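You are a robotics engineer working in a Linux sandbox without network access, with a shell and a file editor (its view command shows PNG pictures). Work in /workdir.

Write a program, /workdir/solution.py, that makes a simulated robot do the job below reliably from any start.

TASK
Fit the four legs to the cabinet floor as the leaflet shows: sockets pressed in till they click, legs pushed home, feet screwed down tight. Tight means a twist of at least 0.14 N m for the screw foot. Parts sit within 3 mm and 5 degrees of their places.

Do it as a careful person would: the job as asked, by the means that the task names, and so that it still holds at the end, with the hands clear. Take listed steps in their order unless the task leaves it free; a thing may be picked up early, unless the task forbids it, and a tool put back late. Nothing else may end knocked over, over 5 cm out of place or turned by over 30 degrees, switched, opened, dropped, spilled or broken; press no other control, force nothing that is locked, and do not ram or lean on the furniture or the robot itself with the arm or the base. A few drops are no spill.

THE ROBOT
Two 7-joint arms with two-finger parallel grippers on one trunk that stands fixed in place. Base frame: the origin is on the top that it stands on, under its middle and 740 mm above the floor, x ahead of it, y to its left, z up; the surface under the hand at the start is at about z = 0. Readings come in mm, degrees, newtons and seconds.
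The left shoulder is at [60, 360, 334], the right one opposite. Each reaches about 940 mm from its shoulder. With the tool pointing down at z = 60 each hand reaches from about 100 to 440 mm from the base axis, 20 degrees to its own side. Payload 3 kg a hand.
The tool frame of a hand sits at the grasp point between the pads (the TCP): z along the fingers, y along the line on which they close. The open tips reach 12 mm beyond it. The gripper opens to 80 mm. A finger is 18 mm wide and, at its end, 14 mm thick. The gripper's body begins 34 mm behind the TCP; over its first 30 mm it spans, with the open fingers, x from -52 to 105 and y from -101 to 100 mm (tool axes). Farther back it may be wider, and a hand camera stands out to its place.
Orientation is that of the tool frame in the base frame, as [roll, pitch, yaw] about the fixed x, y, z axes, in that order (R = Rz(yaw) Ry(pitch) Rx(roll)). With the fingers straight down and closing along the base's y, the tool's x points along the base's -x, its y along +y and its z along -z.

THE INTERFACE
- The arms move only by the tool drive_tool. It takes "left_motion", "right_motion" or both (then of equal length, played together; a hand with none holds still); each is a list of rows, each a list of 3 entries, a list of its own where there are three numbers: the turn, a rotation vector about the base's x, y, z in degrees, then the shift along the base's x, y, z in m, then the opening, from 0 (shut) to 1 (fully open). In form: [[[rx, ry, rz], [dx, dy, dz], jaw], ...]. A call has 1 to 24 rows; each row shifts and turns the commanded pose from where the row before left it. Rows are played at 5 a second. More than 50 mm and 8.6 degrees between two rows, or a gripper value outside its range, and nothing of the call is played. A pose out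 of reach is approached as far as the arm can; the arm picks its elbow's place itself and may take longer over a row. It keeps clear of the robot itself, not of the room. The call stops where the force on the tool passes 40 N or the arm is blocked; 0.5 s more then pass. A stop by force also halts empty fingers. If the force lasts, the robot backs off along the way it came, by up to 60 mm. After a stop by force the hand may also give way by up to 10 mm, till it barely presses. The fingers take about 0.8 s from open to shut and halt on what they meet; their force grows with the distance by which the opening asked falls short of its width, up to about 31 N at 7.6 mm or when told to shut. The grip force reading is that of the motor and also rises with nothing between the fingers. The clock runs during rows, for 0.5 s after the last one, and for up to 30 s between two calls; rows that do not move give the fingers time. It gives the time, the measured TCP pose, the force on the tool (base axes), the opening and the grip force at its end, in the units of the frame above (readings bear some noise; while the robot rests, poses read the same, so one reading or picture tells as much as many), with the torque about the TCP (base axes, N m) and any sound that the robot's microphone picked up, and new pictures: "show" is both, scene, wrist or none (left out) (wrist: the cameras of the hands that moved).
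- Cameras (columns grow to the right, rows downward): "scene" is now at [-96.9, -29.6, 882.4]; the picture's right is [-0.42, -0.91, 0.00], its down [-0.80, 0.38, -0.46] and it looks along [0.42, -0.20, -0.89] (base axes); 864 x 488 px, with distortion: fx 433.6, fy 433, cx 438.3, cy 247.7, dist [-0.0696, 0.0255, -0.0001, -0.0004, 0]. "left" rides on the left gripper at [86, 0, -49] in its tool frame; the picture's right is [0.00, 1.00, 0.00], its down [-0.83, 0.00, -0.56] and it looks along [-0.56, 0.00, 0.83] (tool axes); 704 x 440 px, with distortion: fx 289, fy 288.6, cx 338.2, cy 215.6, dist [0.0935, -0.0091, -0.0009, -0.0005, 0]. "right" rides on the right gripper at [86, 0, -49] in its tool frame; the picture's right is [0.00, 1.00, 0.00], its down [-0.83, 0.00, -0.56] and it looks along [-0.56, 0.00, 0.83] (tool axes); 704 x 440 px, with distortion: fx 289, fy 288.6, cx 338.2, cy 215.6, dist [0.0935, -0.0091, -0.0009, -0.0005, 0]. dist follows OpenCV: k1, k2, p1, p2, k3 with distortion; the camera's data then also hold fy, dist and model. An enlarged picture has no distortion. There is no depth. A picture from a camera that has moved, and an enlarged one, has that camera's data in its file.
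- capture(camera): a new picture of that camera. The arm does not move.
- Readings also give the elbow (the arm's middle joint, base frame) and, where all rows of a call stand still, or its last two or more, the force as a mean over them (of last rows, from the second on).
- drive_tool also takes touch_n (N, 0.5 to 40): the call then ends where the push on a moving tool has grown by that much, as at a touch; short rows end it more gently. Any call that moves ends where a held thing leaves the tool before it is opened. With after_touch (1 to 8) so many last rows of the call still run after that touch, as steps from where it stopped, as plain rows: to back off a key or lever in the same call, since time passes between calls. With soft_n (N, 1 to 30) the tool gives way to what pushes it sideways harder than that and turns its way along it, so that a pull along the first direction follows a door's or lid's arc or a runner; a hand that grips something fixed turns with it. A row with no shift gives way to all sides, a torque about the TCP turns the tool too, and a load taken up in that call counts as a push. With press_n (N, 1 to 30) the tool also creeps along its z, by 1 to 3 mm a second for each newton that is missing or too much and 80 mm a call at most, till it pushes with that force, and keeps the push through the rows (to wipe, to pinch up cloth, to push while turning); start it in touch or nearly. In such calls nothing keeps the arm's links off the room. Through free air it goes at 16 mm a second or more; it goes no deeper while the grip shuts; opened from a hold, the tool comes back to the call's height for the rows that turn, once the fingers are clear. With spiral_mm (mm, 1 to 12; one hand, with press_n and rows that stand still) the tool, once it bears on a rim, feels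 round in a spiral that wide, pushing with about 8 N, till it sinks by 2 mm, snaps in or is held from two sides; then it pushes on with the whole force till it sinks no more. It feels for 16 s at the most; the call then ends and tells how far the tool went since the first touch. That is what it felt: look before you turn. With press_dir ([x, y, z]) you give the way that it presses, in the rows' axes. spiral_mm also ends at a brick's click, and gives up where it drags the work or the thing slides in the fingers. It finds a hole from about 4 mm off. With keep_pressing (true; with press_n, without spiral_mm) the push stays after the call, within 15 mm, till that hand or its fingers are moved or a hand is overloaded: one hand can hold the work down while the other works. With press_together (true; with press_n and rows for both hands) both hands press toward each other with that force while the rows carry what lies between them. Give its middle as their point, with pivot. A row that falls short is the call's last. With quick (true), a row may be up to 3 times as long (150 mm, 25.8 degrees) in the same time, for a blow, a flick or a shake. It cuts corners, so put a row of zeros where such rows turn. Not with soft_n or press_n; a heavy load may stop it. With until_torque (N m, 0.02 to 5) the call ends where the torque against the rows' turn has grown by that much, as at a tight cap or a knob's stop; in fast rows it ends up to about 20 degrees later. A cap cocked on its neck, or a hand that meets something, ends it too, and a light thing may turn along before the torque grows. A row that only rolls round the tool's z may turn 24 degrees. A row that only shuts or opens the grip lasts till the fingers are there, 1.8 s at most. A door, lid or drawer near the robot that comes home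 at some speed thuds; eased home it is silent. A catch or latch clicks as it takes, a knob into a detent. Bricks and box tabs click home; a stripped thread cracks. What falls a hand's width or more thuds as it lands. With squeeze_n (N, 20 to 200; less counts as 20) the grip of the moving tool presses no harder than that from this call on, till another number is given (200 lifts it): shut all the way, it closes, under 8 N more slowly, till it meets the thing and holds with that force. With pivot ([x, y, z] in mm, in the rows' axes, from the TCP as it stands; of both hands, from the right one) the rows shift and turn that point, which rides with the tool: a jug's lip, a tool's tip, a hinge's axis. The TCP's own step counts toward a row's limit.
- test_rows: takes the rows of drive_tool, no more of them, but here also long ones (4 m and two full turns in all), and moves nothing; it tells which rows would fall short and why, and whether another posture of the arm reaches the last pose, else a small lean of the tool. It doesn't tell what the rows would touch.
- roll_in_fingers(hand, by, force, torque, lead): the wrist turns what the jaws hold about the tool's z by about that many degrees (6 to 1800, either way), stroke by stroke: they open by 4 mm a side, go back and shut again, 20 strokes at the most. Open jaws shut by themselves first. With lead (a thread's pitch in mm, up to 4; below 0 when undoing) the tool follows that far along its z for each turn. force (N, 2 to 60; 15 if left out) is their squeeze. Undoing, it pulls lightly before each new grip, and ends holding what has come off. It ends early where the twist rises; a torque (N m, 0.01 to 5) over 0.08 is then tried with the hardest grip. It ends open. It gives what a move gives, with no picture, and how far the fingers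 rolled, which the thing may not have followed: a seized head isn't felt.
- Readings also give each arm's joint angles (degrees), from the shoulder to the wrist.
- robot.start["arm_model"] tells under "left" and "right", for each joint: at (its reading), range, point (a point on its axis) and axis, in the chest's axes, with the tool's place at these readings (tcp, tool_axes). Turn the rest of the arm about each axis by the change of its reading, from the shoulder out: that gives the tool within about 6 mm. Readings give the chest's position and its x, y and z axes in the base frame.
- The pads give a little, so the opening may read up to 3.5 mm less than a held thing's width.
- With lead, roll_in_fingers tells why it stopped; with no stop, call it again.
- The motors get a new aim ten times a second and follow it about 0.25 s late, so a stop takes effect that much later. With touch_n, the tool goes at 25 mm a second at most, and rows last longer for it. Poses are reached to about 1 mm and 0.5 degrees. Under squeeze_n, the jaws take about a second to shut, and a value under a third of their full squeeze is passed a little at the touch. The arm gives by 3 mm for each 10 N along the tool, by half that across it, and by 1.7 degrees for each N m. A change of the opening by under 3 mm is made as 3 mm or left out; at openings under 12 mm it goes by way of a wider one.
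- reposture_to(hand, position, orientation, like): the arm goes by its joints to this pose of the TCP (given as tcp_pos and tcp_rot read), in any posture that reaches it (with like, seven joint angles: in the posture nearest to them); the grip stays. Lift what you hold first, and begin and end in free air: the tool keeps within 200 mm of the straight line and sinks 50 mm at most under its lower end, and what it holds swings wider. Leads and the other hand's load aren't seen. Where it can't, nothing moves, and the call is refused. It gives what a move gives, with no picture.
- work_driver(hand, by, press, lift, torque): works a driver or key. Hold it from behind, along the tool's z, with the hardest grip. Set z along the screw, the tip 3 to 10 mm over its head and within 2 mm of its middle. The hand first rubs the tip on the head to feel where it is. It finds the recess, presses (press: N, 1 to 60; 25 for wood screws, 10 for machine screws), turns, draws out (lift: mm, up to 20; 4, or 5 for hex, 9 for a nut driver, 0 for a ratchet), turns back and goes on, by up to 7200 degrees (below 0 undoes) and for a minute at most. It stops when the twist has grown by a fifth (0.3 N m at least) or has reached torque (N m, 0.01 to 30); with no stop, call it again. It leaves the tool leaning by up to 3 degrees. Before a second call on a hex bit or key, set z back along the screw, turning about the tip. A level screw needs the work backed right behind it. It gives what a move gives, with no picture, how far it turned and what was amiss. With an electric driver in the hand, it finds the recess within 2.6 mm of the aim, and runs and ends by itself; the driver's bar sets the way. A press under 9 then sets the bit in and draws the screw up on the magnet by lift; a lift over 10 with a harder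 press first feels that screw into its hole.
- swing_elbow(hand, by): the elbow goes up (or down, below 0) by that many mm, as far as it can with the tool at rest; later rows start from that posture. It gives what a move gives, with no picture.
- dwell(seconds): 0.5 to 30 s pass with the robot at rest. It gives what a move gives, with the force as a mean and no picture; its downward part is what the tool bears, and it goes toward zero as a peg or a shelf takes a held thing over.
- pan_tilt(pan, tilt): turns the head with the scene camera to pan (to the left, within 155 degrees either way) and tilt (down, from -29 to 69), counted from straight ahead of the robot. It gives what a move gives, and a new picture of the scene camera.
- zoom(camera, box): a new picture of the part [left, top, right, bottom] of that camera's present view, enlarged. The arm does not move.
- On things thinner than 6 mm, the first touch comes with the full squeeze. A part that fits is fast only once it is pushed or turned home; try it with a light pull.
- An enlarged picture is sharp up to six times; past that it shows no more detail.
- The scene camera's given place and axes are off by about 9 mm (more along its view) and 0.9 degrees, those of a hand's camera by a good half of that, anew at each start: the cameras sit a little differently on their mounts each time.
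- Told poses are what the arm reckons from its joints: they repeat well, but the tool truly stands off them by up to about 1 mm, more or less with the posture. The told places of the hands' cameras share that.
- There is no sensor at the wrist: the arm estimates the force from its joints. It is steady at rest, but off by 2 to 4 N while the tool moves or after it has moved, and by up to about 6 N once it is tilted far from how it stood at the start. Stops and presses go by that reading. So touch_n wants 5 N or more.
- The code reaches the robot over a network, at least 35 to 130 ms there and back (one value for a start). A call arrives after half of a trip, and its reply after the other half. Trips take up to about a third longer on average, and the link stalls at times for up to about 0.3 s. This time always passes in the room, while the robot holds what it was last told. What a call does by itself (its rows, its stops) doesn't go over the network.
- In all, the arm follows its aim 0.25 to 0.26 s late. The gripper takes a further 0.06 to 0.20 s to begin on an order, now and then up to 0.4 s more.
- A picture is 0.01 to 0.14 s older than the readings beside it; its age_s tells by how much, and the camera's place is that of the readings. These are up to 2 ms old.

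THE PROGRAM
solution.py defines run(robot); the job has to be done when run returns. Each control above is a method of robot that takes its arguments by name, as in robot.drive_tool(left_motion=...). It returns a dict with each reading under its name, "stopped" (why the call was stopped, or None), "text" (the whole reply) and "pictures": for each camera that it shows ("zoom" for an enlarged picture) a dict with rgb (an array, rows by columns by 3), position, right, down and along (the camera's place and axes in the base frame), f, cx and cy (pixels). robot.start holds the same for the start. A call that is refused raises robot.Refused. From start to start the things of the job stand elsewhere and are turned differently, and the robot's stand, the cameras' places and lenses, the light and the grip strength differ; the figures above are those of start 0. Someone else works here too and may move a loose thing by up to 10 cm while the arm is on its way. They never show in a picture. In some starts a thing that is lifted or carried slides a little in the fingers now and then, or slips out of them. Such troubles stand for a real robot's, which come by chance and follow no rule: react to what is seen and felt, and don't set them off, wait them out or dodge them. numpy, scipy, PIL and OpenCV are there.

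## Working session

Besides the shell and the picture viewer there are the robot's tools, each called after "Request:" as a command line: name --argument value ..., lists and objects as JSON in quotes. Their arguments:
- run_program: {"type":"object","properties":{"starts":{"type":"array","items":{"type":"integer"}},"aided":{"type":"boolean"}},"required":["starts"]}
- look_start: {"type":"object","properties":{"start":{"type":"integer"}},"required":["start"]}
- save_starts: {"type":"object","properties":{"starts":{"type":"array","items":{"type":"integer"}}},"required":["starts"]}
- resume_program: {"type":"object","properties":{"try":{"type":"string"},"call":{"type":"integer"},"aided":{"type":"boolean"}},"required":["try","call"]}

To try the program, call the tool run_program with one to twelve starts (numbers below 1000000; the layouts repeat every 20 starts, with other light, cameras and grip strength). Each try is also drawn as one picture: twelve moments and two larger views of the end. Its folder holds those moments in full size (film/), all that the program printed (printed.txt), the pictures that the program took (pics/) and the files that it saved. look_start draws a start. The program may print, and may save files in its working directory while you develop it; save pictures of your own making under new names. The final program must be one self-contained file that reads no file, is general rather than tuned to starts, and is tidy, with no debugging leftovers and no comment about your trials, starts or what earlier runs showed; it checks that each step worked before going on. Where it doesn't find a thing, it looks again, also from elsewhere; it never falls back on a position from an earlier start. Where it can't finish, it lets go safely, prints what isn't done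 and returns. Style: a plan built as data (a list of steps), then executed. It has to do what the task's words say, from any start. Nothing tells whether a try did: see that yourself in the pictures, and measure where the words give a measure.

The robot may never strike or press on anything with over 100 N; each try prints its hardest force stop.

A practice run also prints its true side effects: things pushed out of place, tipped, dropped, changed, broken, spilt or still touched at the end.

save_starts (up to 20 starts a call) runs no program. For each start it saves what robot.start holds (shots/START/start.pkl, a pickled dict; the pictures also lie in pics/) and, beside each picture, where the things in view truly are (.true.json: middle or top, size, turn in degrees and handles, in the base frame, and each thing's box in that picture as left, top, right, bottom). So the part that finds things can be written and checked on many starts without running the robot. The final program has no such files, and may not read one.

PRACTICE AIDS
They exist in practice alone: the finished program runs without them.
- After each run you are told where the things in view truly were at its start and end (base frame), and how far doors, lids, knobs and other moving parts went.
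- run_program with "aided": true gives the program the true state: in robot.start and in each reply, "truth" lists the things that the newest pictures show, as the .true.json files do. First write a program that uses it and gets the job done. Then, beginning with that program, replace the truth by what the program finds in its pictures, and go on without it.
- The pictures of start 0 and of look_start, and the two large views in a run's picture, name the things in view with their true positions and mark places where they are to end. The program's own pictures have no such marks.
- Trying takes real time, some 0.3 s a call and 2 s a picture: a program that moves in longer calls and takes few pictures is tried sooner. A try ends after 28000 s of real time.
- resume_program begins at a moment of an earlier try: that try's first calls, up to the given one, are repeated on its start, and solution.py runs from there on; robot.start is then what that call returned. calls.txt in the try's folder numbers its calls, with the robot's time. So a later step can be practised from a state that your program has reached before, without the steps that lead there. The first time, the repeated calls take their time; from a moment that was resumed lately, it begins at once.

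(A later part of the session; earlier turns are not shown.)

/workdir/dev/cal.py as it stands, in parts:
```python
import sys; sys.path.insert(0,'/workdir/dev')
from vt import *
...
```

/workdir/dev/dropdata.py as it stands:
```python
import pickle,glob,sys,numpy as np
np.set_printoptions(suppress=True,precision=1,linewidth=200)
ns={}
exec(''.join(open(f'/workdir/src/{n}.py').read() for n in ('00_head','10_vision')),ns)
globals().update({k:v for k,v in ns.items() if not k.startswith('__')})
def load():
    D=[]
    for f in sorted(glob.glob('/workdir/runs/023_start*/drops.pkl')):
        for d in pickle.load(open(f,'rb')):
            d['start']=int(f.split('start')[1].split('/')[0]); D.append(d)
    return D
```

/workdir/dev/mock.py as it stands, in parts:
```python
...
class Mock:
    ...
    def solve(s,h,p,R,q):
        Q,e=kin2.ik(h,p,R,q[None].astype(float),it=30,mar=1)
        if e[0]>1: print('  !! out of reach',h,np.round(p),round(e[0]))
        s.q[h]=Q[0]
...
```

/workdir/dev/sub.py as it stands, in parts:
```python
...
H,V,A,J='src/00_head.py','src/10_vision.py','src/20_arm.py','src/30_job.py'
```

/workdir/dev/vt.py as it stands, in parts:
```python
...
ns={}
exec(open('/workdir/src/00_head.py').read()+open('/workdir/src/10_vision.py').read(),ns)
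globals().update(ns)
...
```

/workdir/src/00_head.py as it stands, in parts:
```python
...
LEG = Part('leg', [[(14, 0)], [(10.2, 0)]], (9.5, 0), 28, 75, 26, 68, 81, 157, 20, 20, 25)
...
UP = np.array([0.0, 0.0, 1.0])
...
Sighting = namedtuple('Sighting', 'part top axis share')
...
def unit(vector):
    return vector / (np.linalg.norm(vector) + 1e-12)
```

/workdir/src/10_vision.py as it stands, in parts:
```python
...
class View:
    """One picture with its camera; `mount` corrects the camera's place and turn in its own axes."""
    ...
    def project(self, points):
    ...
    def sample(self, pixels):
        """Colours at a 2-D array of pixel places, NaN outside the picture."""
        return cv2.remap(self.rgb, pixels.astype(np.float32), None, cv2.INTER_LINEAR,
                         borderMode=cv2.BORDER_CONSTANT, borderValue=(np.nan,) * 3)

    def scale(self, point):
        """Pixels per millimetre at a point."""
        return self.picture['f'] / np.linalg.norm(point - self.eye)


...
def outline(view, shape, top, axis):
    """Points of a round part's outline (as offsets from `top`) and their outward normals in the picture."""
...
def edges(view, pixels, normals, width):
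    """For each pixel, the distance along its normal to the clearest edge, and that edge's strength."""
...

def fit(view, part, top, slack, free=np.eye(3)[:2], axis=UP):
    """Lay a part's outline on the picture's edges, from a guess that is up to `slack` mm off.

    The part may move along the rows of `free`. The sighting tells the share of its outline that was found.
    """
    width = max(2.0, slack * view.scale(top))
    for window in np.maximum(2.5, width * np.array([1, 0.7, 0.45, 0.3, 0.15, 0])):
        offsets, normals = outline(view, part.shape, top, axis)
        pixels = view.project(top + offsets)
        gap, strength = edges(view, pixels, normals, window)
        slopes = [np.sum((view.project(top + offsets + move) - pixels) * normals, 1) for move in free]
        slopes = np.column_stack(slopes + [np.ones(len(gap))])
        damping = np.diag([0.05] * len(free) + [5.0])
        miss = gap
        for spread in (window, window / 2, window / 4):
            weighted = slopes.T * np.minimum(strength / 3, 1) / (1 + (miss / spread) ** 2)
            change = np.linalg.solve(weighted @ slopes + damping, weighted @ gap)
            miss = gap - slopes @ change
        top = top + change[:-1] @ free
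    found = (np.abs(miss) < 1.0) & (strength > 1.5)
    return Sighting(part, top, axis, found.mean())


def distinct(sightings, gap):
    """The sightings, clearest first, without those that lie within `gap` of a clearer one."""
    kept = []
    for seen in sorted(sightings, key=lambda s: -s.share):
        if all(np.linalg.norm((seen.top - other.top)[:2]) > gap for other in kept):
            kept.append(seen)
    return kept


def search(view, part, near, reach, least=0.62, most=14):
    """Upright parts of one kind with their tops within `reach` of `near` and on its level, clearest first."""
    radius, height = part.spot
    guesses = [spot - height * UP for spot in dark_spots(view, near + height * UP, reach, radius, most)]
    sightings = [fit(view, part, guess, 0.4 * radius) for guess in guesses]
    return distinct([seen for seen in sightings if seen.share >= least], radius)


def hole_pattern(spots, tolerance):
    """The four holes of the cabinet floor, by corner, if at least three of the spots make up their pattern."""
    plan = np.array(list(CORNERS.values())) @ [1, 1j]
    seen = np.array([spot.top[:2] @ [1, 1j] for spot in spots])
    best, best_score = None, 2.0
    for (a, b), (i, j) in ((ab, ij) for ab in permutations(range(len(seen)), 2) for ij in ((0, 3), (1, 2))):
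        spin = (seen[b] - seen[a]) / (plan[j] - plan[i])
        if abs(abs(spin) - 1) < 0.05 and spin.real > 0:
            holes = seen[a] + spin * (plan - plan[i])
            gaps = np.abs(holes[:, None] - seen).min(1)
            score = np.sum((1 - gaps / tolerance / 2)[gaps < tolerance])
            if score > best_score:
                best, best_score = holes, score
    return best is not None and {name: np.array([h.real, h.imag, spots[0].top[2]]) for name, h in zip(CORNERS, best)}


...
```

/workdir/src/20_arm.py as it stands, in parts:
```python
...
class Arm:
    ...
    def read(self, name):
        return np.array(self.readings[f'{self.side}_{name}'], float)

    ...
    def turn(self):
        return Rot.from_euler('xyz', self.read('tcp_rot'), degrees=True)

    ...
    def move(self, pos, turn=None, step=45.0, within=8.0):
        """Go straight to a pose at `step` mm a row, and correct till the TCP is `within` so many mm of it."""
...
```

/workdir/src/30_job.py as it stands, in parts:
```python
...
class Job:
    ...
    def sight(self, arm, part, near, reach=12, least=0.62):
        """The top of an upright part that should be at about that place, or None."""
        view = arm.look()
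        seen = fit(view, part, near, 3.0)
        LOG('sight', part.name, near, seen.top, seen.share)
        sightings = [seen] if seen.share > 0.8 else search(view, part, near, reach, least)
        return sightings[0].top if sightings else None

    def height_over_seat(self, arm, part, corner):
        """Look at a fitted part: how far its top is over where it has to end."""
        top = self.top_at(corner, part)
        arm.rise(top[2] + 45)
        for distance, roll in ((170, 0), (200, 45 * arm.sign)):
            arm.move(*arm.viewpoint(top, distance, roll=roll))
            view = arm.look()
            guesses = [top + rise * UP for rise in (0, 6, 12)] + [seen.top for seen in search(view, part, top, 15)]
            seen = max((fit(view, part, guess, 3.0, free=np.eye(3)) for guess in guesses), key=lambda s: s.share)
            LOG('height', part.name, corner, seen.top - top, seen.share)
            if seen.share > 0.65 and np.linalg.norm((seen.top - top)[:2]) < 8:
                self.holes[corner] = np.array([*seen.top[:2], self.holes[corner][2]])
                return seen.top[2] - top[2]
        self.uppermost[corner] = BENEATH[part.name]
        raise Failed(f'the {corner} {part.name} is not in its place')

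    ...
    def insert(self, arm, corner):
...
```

```bash
cd /workdir && cp -r src dev/src_v024 && cat dev/sub.py && cat > /tmp/ed.py <<'EOF'
import sys; sys.path.insert(0,'/workdir/dev')
from sub import *
s=open('/workdir/src/10_vision.py').read()
a=s.index('def fit(view'); b=s.index('def distinct')
s=s[:a]+'''def fit(views, part, top, slack, freedom=2, axis=UP):
    """Lay a part's outline on the edges in some pictures, from a guess that is up to `slack` mm off.

    A `freedom` of 2 lets the part slide on its level, 3 also rise, 6 also turn.
    The sighting tells the share of the outline that was found.
    """
    moves = np.diag([1, 1, 1, 0.025, 0.025, 0.025])[:freedom]
    width = max(2.0, slack * views[0].scale(top))
    for window in np.maximum(2.5, width * np.array([1, 0.7, 0.45, 0.3, 0.15, 0])):
        rows = []
        for view in views:
            offsets, normals = outline(view, part.shape, top, axis)
            pixels = view.project(top + offsets)
            moved = [view.project(top + offsets + move[:3] + np.cross(move[3:], offsets)) for move in moves]
            rows.append(np.vstack([*edges(view, pixels, normals, window), np.sum((moved - pixels) * normals, -1)]))
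        gap, strength, *slopes = np.hstack(rows)
        slopes = np.column_stack(slopes + [np.ones(len(gap))])
        damping = np.diag([0.05] * freedom + [5.0])
        miss = gap
        for spread in (window, window / 2, window / 4):
            weighted = slopes.T * np.minimum(strength / 3, 1) / (1 + (miss / spread) ** 2)
            change = np.linalg.solve(weighted @ slopes + damping, weighted @ gap)
            miss = gap - slopes @ change
        shift, spin = np.split(change[:-1] @ moves, 2)
        top, axis = top + shift, Rot.from_rotvec(spin).apply(axis)
    found = (np.abs(miss) < 1.0) & (strength > 1.5)
    return Sighting(part, top, axis, found.mean())


'''+s[b:]
s=s.replace("fit(view, part, guess, 0.4 * radius)","fit([view], part, guess, 0.4 * radius)")
s=s.replace('''def hole_pattern(''','''def grey_bars(view, centre, reach, most=4):
    """Middles and directions of grey bars of a leg's size on the level of `centre`, best first."""
    ticks = np.arange(-reach, reach, 2.0)
    grid = centre + np.stack([*np.meshgrid(ticks, ticks), np.zeros((len(ticks),) * 2)], -1)
    colours = view.sample(view.project(grid)) + 12
    greyness = np.log(colours[..., 2] / colours[..., 0])
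    greyness = np.nan_to_num(greyness, nan=np.nanmedian(greyness))
    cells = np.arange(-50, 51, 2) + 1j * np.arange(-50, 51, 2)[:, None]
    headings, scores = np.exp(1j * np.pi * np.arange(18) / 18), []
    for heading in headings:
        along, across = (cells / heading).real, (cells / heading).imag
        strips = [(np.abs(along - a) < length) & (np.abs(across - b) < width)
                  for a, b, length, width in ((-17, 0, 17, 10), (17, 0, 17, 10), (0, -20, 34, 4), (0, 20, 34, 4))]
        means = [cv2.filter2D(greyness, -1, strip / strip.sum()) for strip in strips]
        scores.append(np.minimum(*means[:2]) - np.maximum(*means[2:]))
    score, best = np.max(scores, 0), headings[np.argmax(scores, 0)]
    peaks = (score > 0.08) & (score == cv2.dilate(score, np.ones((21, 21))))
    order = np.argsort(-score[peaks])[:most]
    return [(spot, np.array([h.real, h.imag, 0]), s) for spot, h, s in zip(grid[peaks][order], best[peaks][order], score[peaks][order])]


def hole_pattern(''')
open('/workdir/src/10_vision.py','w').write(s)
s=open('/workdir/src/30_job.py').read()
s=s.replace("fit(view, part, near, 3.0)","fit([view], part, near, 3.0)").replace("fit(view, part, guess, 3.0, free=np.eye(3))","fit([view], part, guess, 3.0, freedom=3)")
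open('/workdir/src/30_job.py','w').write(s)
EOF
python3 /tmp/ed.py
cat > dev/dd2.py <<'EOF'
from dropdata import *
D=load()
BAR=LEG._replace(shape=[[(14,37.5),(14,-37.5)]])
for d in D:
    if d['tag'][:1]==('survey',) and d['tag'][1:] in ((300,0),(300,70)):
        v=View(d['picture'],d['mount']); H=d['holes']; mid=np.mean(list(H.values()),0)
        sg=1 if d['side']=='left' else -1
        spot=mid+[d['tag'][2],sg*d['tag'][1],19]
        T=[t for t in d['truth'] if t['name']=='cabinet leg' and np.abs(np.array(t['centre'])-spot)[:2].max()<200]
        out=[]
        for c,ax,s in grey_bars(v,spot,200):
            f=fit([v],BAR,c,6,freedom=6,axis=ax)
            e=[np.linalg.norm((c-t['centre'])[:2]) for t in T]
            k=int(np.argmin(e)) if e else None
            lab=f"T{T[k]['tilt']}/{e[k]:.0f}" if e and e[k]<30 else f'--{(c-mid)[:2].round()}'
            out.append(f'{lab} s{s:.2f} f{f.share:.2f}')
        print(d['start'],d['side'][0],d['tag'][1:],[t['tilt'] for t in T],'|',' | '.join(out))
EOF
python3 dev/dd2.py
```

```text
def sub(f,a,b):
    f='/workdir/'+f; s=open(f).read(); assert s.count(a)==1,(f,a,s.count(a)); open(f,'w').write(s.replace(a,b))
H,V,A,J='src/00_head.py','src/10_vision.py','src/20_arm.py','src/30_job.py'
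26 l (300, 0) [0, 89] | T89/7 s0.35 f0.86 | T0/23 s0.32 f0.59 | --[ 88. 394.] s0.24 f0.46 | --[114. 158.] s0.22 f0.59
26 l (300, 70) [0, 89] | T89/3 s0.34 f0.94 | --[-42. 392.] s0.26 f0.40 | --[122. 156.] s0.23 f0.58 | T0/23 s0.21 f0.39
26 r (300, 0) [0, 90] | T90/4 s0.34 f0.82 | --[ 164. -438.] s0.31 f0.84 | --[ 164. -500.] s0.28 f0.43 | --[ 114. -150.] s0.25 f0.34
26 r (300, 70) [0, 90] | T90/7 s0.36 f0.56 | --[ 230. -500.] s0.26 f0.17 | --[ 172. -434.] s0.25 f0.30 | --[ 122. -152.] s0.23 f0.55
27 l (300, 0) [0, 90] | T90/2 s0.35 f0.78 | --[-40. 394.] s0.24 f0.39 | --[-128.  162.] s0.22 f0.39 | --[116. 158.] s0.21 f0.57
27 l (300, 70) [0, 90] | T90/2 s0.39 f0.79 | --[-42. 394.] s0.28 f0.34 | --[122. 158.] s0.24 f0.55 | --[122. 120.] s0.23 f0.65
27 r (300, 0) [90, 89] | --[ 154. -438.] s0.38 f0.47 | T89/1 s0.32 f0.86 | --[ 114. -108.] s0.25 f0.56 | T90/7 s0.25 f0.32
27 r (300, 70) [90, 89] | --[ 162. -446.] s0.35 f0.31 | T89/3 s0.34 f0.86 | --[ 268. -500.] s0.30 f0.08 | T90/6 s0.25 f0.78
28 l (300, 0) [90] | T90/10 s0.31 f0.57 | --[-40. 394.] s0.24 f0.36 | --[-128.  160.] s0.21 f0.49 | --[-128.  100.] s0.21 f0.60
28 l (300, 70) [90] | T90/5 s0.30 f0.69 | --[-38. 394.] s0.27 f0.24 | --[122. 122.] s0.23 f0.67 | --[122. 158.] s0.22 f0.56
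28 r (300, 0) [0, 90] | --[ 160. -488.] s0.38 f0.27 | --[ 156. -442.] s0.38 f0.44 | T90/3 s0.30 f0.88 | --[ 114. -106.] s0.26 f0.53
28 r (300, 70) [0, 90] | --[ 166. -454.] s0.36 f0.55 | T90/0 s0.32 f0.87 | --[ 220. -500.] s0.29 f0.17 | --[ 122. -150.] s0.22 f0.56
29 l (300, 0) [90, 90] | T90/7 s0.28 f0.46 | T90/4 s0.25 f0.87 | --[-38. 394.] s0.24 f0.38 | --[114. 158.] s0.20 f0.57
29 l (300, 70) [90, 90] | --[-38. 394.] s0.30 f0.43 | T90/5 s0.27 f0.69 | T90/7 s0.26 f0.81 | --[-130.  348.] s0.22 f0.31
29 r (300, 0) [105, 89] | --[ 160. -422.] s0.37 f0.47 | --[ 164. -500.] s0.34 f0.24 | T89/10 s0.27 f0.45 | --[ 114. -106.] s0.25 f0.61
29 r (300, 70) [105, 89] | --[ 170. -432.] s0.30 f0.44 | T89/3 s0.28 f0.67 | T105/7 s0.22 f0.48 | --[ 174. -332.] s0.21 f0.40
30 l (300, 0) [0, 90] | T90/1 s0.40 f0.93 | T0/22 s0.30 f0.66 | --[-40. 394.] s0.23 f0.32 | --[ 88. 394.] s0.22 f0.30
30 l (300, 70) [0, 90] | T90/7 s0.45 f0.51 | --[-42. 392.] s0.27 f0.40 | --[122. 158.] s0.22 f0.58 | --[124. 100.] s0.19 f0.51
30 r (300, 0) [90, 89] | --[ 170. -426.] s0.44 f0.42 | T89/1 s0.36 f0.79 | T90/9 s0.33 f0.52 | --[ 114. -106.] s0.25 f0.53
30 r (300, 70) [90, 89] | --[ 178. -450.] s0.38 f0.43 | T89/4 s0.37 f0.80 | --[ 268. -292.] s0.34 f0.33 | T90/5 s0.33 f0.78
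31 l (300, 0) [90, 90] | T90/6 s0.37 f0.56 | --[116. 158.] s0.23 f0.57 | --[-44. 394.] s0.22 f0.41 | --[-128.  158.] s0.22 f0.48
31 l (300, 70) [90, 90] | T90/4 s0.32 f0.93 | T90/21 s0.30 f0.45 | --[-42. 392.] s0.23 f0.30 | --[124. 156.] s0.23 f0.58
31 r (300, 0) [90, 90] | --[ 160. -416.] s0.33 f0.35 | T90/16 s0.29 f0.69 | T90/7 s0.25 f0.70 | --[ 116. -150.] s0.24 f0.57
31 r (300, 70) [90, 90] | T90/2 s0.30 f0.71 | --[ 166. -422.] s0.26 f0.38 | T90/5 s0.24 f0.91 | --[ 124. -150.] s0.20 f0.54
32 l (300, 0) [89, 90] | T89/5 s0.36 f0.79 | T90/10 s0.29 f0.67 | --[-42. 394.] s0.23 f0.34 | --[114. 158.] s0.22 f0.55
32 l (300, 70) [89, 90] | T89/2 s0.33 f0.91 | T90/6 s0.28 f0.48 | --[-42. 392.] s0.27 f0.33 | --[122. 156.] s0.24 f0.58
32 r (300, 0) [116, 89] | --[ 160. -412.] s0.39 f0.42 | T89/3 s0.30 f0.60 | --[ 114. -106.] s0.25 f0.59 | --[ 114. -140.] s0.25 f0.65
32 r (300, 70) [116, 89] | --[ 166. -440.] s0.31 f0.23 | T89/5 s0.31 f0.72 | --[ 240. -500.] s0.27 f0.15 | --[ 122. -150.] s0.22 f0.54
33 l (300, 0) [90] | T90/6 s0.24 f0.82 | --[-42. 392.] s0.22 f0.29 | --[-128.  162.] s0.22 f0.48 | --[114. 156.] s0.22 f0.58
33 l (300, 70) [90] | --[-42. 392.] s0.27 f0.32 | T90/4 s0.25 f0.66 | --[122. 124.] s0.23 f0.63 | --[-130.  346.] s0.18 f0.23
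33 r (300, 0) [140, 129] | --[ 164. -430.] s0.33 f0.40 | --[ 164. -496.] s0.30 f0.39 | --[ 114. -106.] s0.24 f0.64 | --[ 114. -142.] s0.23 f0.62
33 r (300, 70) [140, 129] | --[ 228. -500.] s0.29 f0.16 | --[ 170. -436.] s0.27 f0.52 | T129/3 s0.23 f0.47 | --[ 122. -144.] s0.21 f0.57
34 l (300, 0) [89] | T89/15 s0.30 f0.55 | --[-42. 394.] s0.23 f0.38 | --[116. 100.] s0.22 f0.51 | --[116. 156.] s0.21 f0.58
34 l (300, 70) [89] | T89/5 s0.28 f0.73 | --[-42. 392.] s0.26 f0.19 | --[124. 128.] s0.23 f0.66 | --[122. 156.] s0.22 f0.56
34 r (300, 0) [90, 0] | --[ 152. -500.] s0.37 f0.39 | --[ 152. -452.] s0.37 f0.62 | T90/7 s0.35 f0.62 | --[ 114. -106.] s0.26 f0.33
34 r (300, 70) [90, 0] | --[ 160. -446.] s0.34 f0.31 | T90/9 s0.32 f0.65 | --[ 216. -500.] s0.29 f0.13 | --[ 162. -500.] s0.23 f0.26
35 l (300, 0) [22, 106] | T106/2 s0.25 f0.56 | --[-130.  142.] s0.23 f0.42 | --[-48. 392.] s0.21 f0.30 | --[112. 130.] s0.19 f0.63
35 l (300, 70) [22, 106] | --[-38. 392.] s0.27 f0.42 | T22/20 s0.23 f0.42 | T106/3 s0.23 f0.57 | --[120. 140.] s0.20 f0.64
35 r (300, 0) [0, 0] | --[ 168. -420.] s0.41 f0.77 | --[ 168. -500.] s0.38 f0.41 | --[ 140. -254.] s0.26 f0.50 | --[ 114. -150.] s0.25 f0.38
35 r (300, 70) [0, 0] | --[ 268. -320.] s0.38 f0.20 | --[ 174. -420.] s0.33 f0.44 | T0/20 s0.24 f0.51 | --[ 122. -152.] s0.23 f0.53
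```

```bash
cd /workdir && cat > dev/dd3.py <<'EOF'
from dropdata import *
import time
from PIL import Image
D=load()
BAR=LEG._replace(shape=[[(14,37.5),(14,-37.5)]])
tiles=[]
def fallen(views,c,ax):
    eye=views[0].eye
    G=[(c+(c-eye)*drop/(eye-c)[2],unit(ax+slope*UP)) for drop,slope in ((0,0),(8,0.35),(8,-0.35),(22,0))]
    best=max((fit(views,BAR,g,8,freedom=6,axis=a) for g,a in G),key=lambda s:s.share)
    return fit(views,BAR,best.top,4,freedom=6,axis=best.axis)
for i,d in enumerate(D):
    if d['tag']==('close',20,0):
        t=d['target']
        views=[View(e['picture'],e['mount']) for e in D[i:i+3]]
        s=[e for e in D if e['start']==d['start'] and e['side']==d['side'] and e['tag']==('survey',300,0)][0]
        v=View(s['picture'],s['mount']); mid=np.mean(list(d['holes'].values()),0)
        sg=1 if d['side']=='left' else -1
        C=grey_bars(v,mid+[0,sg*300,19],200,most=12)
        c,ax,sc=min(C,key=lambda c:np.linalg.norm((c[0]-t['centre'])[:2]))
        if np.linalg.norm((c-t['centre'])[:2])>35: print(d['start'],'missed',t['centre'],t['tilt']); continue
        t0=time.process_time()
        f=fallen([v]+views,c,ax)
        print(d['start'],d['side'][0],np.array(t['centre'])-[*mid[:2],0],'err',f.top-t['centre'],'slope',round(abs(np.degrees(np.arcsin(f.axis[2])))),'true',abs(t['tilt']-90),'share %.2f'%f.share,'%.1fs'%(time.process_time()-t0))
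        for w in views:
            o,n=outline(w,BAR.shape,f.top,f.axis); px=w.project(f.top+o); p=w.project(np.array(t['centre'],float)).astype(int)
            im=np.array(Image.fromarray(w.picture['rgb']).crop((p[0]-70,p[1]-70,p[0]+70,p[1]+70)).resize((210,210)))
            for q in ((px-p+70.5)*1.5).astype(int): cv2.circle(im,tuple(map(int,q)),1,(255,0,0),-1)
            tiles.append(Image.fromarray(im))
W=9
for k in range(0,len(tiles),45):
    T=tiles[k:k+45]
    M=Image.new('RGB',(W*210,210*((len(T)+W-1)//W)))
    for i,im in enumerate(T): M.paste(im,(i%W*210,i//W*210))
    M.save(f'/tmp/close{k//45}.png')
EOF
python3 dev/dd3.py
```

```text
26 l [103.1 283.4  50. ] err [-0.3  0.5  0.2] slope 1 true 1 share 0.85 0.2s
26 r [  92.1 -317.6   50. ] err [0.3 0.3 0.6] slope 2 true 0 share 0.72 0.2s
27 l [123.3 287.5  50. ] err [-0.3  0.6  0. ] slope 1 true 0 share 0.79 0.2s
27 r [  50.3 -252.5   50. ] err [ 0.8 -0.8 -5.6] slope 11 true 0 share 0.48 0.2s
27 r [  89.3 -369.5   50. ] err [-0.7  0.3 -0.7] slope 2 true 1 share 0.81 0.2s
28 l [ 54.2 205.7  26. ] err [-0.9 -0.2 -0.8] slope 1 true 0 share 0.71 0.2s
28 r [  78.2 -364.3   50. ] err [-0.4  0.  -0.3] slope 1 true 0 share 0.82 0.2s
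29 l [ 71.8 361.3  50. ] err [-0.5 -0.2  0.1] slope 0 true 0 share 0.81 0.2s
29 l [ 74.8 242.3  50. ] err [-1.  -0.5  0. ] slope 1 true 0 share 0.83 0.2s
29 r [  95.8 -210.7   47. ] err [ 3.3  2.3 -6.7] slope 3 true 15 share 0.57 0.2s
29 r [  99.8 -323.7   50. ] err [ 0.2  0.5 -0.3] slope 1 true 1 share 0.89 0.2s
30 l [136.9 250.   50. ] err [-0.1 -0.2 -1. ] slope 0 true 0 share 0.83 0.2s
30 r [  78.9 -268.    50. ] err [ 2.5  3.1 -0.1] slope 0 true 0 share 0.47 0.2s
30 r [ 126.9 -331.    50. ] err [-0.9  0.2 -0.8] slope 1 true 1 share 0.82 0.2s
31 l [101.1 319.9  50. ] err [-0.5 -0.7  0.4] slope 1 true 0 share 0.82 0.2s
31 missed [503.0, 1.0, 14.0] 90
31 r [  83.1 -238.1   50. ] err [ 0.4  0.  -0.8] slope 1 true 0 share 0.81 0.2s
31 r [ 127.1 -365.1   50. ] err [13.8 -9.  -0. ] slope 1 true 0 share 0.45 0.2s
32 l [ 91.8 329.7  50. ] err [-0.7 -0.7 -0.4] slope 2 true 1 share 0.82 0.2s
32 l [ 79.8 265.7  50. ] err [ 7.8 -4.2 -0.5] slope 0 true 0 share 0.51 0.2s
32 r [ 159.8 -247.3   42. ] err [0.6 1.3 0.6] slope 17 true 26 share 0.61 0.2s
32 r [  90.8 -320.3   50. ] err [-1.   0.  -0.1] slope 1 true 1 share 0.78 0.2s
33 l [ 78.1 238.5  50. ] err [-0.3 -1.5 -0.6] slope 1 true 0 share 0.82 0.2s
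33 r [ 153.1 -258.5   42. ] err [ 0.9 -1.9  0.2] slope 22 true 50 share 0.30 0.2s
33 r [ 156.1 -337.5   40. ] err [1.4 2.4 6.4] slope 2 true 39 share 0.38 0.2s
34 missed [158.0, 411.0, 14.0] 90
34 l [122.  235.1  50. ] err [  8.2 -11.8   1. ] slope 1 true 1 share 0.39 0.2s
34 r [  81.  -257.9   50. ] err [-0.1 -0.9  0.2] slope 1 true 0 share 0.80 0.2s
35 l [102.5 361.1  63. ] err [ 25.5   6.7 -33. ] slope 12 true 68 share 0.31 0.2s
35 l [ 98.5 210.1  48. ] err [-1.3 -1.3 -0.7] slope 17 true 16 share 0.76 0.2s
```

```bash
cd /workdir && python3 - <<'EOF'
s=open('dev/dd3.py').read()
a=s.index('def fallen'); b=s.index('for i,d in')
s=s[:a]+'''def fallen(views,c,ax):
    best=Sighting(BAR,c,ax,0)
    for _ in range(3):
        c,ax=best.top,best.axis
        G=[(c+slide*ax+rise*UP,unit(ax+slope*UP)) for slide,rise,slope in ((0,0,0),(12,0,0),(-12,0,0),(0,10,0),(0,-14,0),(0,0,0.35),(0,0,-0.35))]
        best=max([best]+[fit(views,BAR,g,6,freedom=6,axis=a) for g,a in G],key=lambda s:s.share)
    return best
'''+s[b:]
open('dev/dd3.py','w').write(s)
EOF
python3 dev/dd3.py
```

```text
26 l [103.1 283.4  50. ] err [-0.3  0.4  0.2] slope 1 true 1 share 0.86 0.8s
26 r [  92.1 -317.6   50. ] err [0.3 0.3 0.5] slope 2 true 0 share 0.73 0.8s
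27 l [123.3 287.5  50. ] err [-0.3  0.6 -0. ] slope 1 true 0 share 0.80 0.8s
27 r [  50.3 -252.5   50. ] err [ 0.1  0.3 -1. ] slope 0 true 0 share 0.76 0.8s
27 r [  89.3 -369.5   50. ] err [-0.7  0.3 -0.5] slope 1 true 1 share 0.83 0.8s
28 l [ 54.2 205.7  26. ] err [-0.9 -0.2 -0.8] slope 1 true 0 share 0.71 0.8s
28 r [  78.2 -364.3   50. ] err [-0.4  0.  -0.2] slope 1 true 0 share 0.82 0.8s
29 l [ 71.8 361.3  50. ] err [-0.5 -0.2  0.1] slope 0 true 0 share 0.81 0.8s
29 l [ 74.8 242.3  50. ] err [-1.  -0.5  0. ] slope 1 true 0 share 0.84 0.8s
29 r [  95.8 -210.7   47. ] err [0.3 0.2 0.1] slope 16 true 15 share 0.84 0.8s
29 r [  99.8 -323.7   50. ] err [ 0.2  0.5 -0.3] slope 1 true 1 share 0.89 0.8s
30 l [136.9 250.   50. ] err [-0.1 -0.2 -1. ] slope 0 true 0 share 0.83 0.8s
30 r [  78.9 -268.    50. ] err [-1.  -0.3 -0.1] slope 1 true 0 share 0.79 0.8s
30 r [ 126.9 -331.    50. ] err [-0.8  0.2 -0.8] slope 2 true 1 share 0.82 0.8s
31 l [101.1 319.9  50. ] err [-0.4 -0.7  0.4] slope 0 true 0 share 0.83 0.8s
31 missed [503.0, 1.0, 14.0] 90
31 r [  83.1 -238.1   50. ] err [ 0.4  0.  -0.8] slope 1 true 0 share 0.81 0.8s
31 r [ 127.1 -365.1   50. ] err [-0.  -0.6 -0.5] slope 0 true 0 share 0.72 0.8s
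32 l [ 91.8 329.7  50. ] err [-0.7 -0.7 -0.4] slope 2 true 1 share 0.84 0.8s
32 l [ 79.8 265.7  50. ] err [-0.3  0.1 -0.6] slope 2 true 0 share 0.82 0.8s
32 r [ 159.8 -247.3   42. ] err [-0.2 -0.  -0.9] slope 26 true 26 share 0.72 0.8s
32 r [  90.8 -320.3   50. ] err [-1.   0.  -0.2] slope 1 true 1 share 0.80 0.8s
33 l [ 78.1 238.5  50. ] err [-0.3 -1.5 -0.5] slope 1 true 0 share 0.83 0.8s
33 r [ 153.1 -258.5   42. ] err [ 14.6 -16.3  11.6] slope 3 true 50 share 0.35 0.8s
33 r [ 156.1 -337.5   40. ] err [1.4 1.  3.8] slope 36 true 39 share 0.48 0.8s
34 missed [158.0, 411.0, 14.0] 90
34 l [122.  235.1  50. ] err [-0.  -1.2  0.5] slope 1 true 1 share 0.77 0.8s
34 r [  81.  -257.9   50. ] err [-0.1 -0.9  0.2] slope 1 true 0 share 0.81 0.8s
35 l [102.5 361.1  63. ] err [ 15.3   4.1 -10.9] slope 42 true 68 share 0.37 0.8s
35 l [ 98.5 210.1  48. ] err [-1.3 -1.3 -0.7] slope 17 true 16 share 0.77 0.8s
```

```bash
cd /workdir && cat > dev/dd4.py <<'EOF'
from dropdata import *
from PIL import Image
src=open('/workdir/dev/dd3.py').read()
BAR=LEG._replace(shape=[[(14,37.5),(14,-37.5)]])
exec(src[src.index('def fallen'):src.index('for i,d in')])
D=load(); FP=[]; R=[]
def hollow(view,end,axis):
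    u=unit(np.cross(axis,UP)); a=np.arange(16)[:,None]*np.pi/8
    circle=np.cos(a)*u+np.sin(a)*np.cross(axis,u)
    L=view.sample(view.project(end+np.array([5*circle,12*circle]))).mean(-1)
    return np.median(L[0])/np.median(L[1])
for i,d in enumerate(D):
    if d['tag']==('close',20,0):
        t=d['target']
        views=[View(e['picture'],e['mount']) for e in D[i:i+3]]
        s=[e for e in D if e['start']==d['start'] and e['side']==d['side'] and e['tag']==('survey',300,0)][0]
        v=View(s['picture'],s['mount']); mid=np.mean(list(d['holes'].values()),0)
        sg=1 if d['side']=='left' else -1
        for c,ax,sc in grey_bars(v,mid+[0,sg*300,19],200,most=6):
            if np.linalg.norm((c-t['centre'])[:2])>150: continue
            f=fallen([v]+views,c,ax)
            e=min(np.linalg.norm(f.top-u['centre']) for u in s['truth']+d['truth'] if u['name']=='cabinet leg')
            if e>4: FP.append((round(f.share,2),d['start'],(f.top-mid).round(),round(f.axis[2],2)))
            elif np.linalg.norm(f.top-t['centre'])<4:
                for sgn in (1,-1):
                    end=f.top+sgn*37.5*f.axis
                    w=max(views,key=lambda w:unit(w.eye-end)@f.axis*sgn); cs=unit(w.eye-end)@f.axis*sgn
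                    if cs>0.25: R.append((round(hollow(w,end,f.axis),2),round(cs,2)))
FP.sort(key=lambda a:-a[0]); print(len(FP)); [print(a) for a in FP[:8]]
print([(float(a),float(b)) for a,b in sorted(R)])
EOF
python3 dev/dd4.py
```

```text
50
(np.float64(0.5), 32, array([ 163., -244.,   21.]), np.float64(0.08))
(np.float64(0.48), 33, array([ 158., -337.,   13.]), np.float64(-0.58))
(np.float64(0.45), 33, array([ 158., -335.,   13.]), np.float64(-0.58))
(np.float64(0.45), 34, array([ 116., -156.,   38.]), np.float64(0.01))
(np.float64(0.41), 31, array([ 116., -130.,   41.]), np.float64(0.17))
(np.float64(0.41), 31, array([ 156., -131.,   22.]), np.float64(0.15))
(np.float64(0.38), 28, array([ 164., -441.,   17.]), np.float64(-0.0))
(np.float64(0.38), 29, array([ 168., -423.,   15.]), np.float64(0.01))
[(0.33000001311302185, 0.35), (0.3700000047683716, 0.48), (0.5199999809265137, 0.44), (0.550000011920929, 0.49), (0.5600000023841858, 0.45), (0.5699999928474426, 0.44), (0.6299999952316284, 0.45), (0.6499999761581421, 0.46), (0.6499999761581421, 0.48), (0.6700000166893005, 0.42), (0.6800000071525574, 0.34), (0.7799999713897705, 0.48), (0.800000011920929, 0.28), (0.8399999737739563, 0.31), (0.8700000047683716, 0.32), (0.8899999856948853, 0.43), (0.8999999761581421, 0.32), (0.8999999761581421, 0.42), (0.8999999761581421, 0.45), (0.9300000071525574, 0.31), (0.9300000071525574, 0.4), (0.9399999976158142, 0.42), (0.9399999976158142, 0.46), (0.9399999976158142, 0.58), (0.949999988079071, 0.46), (0.9599999785423279, 0.53), (0.9700000286102295, 0.4), (0.9800000190734863, 0.4), (0.9800000190734863, 0.42), (0.9800000190734863, 0.45)]
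```

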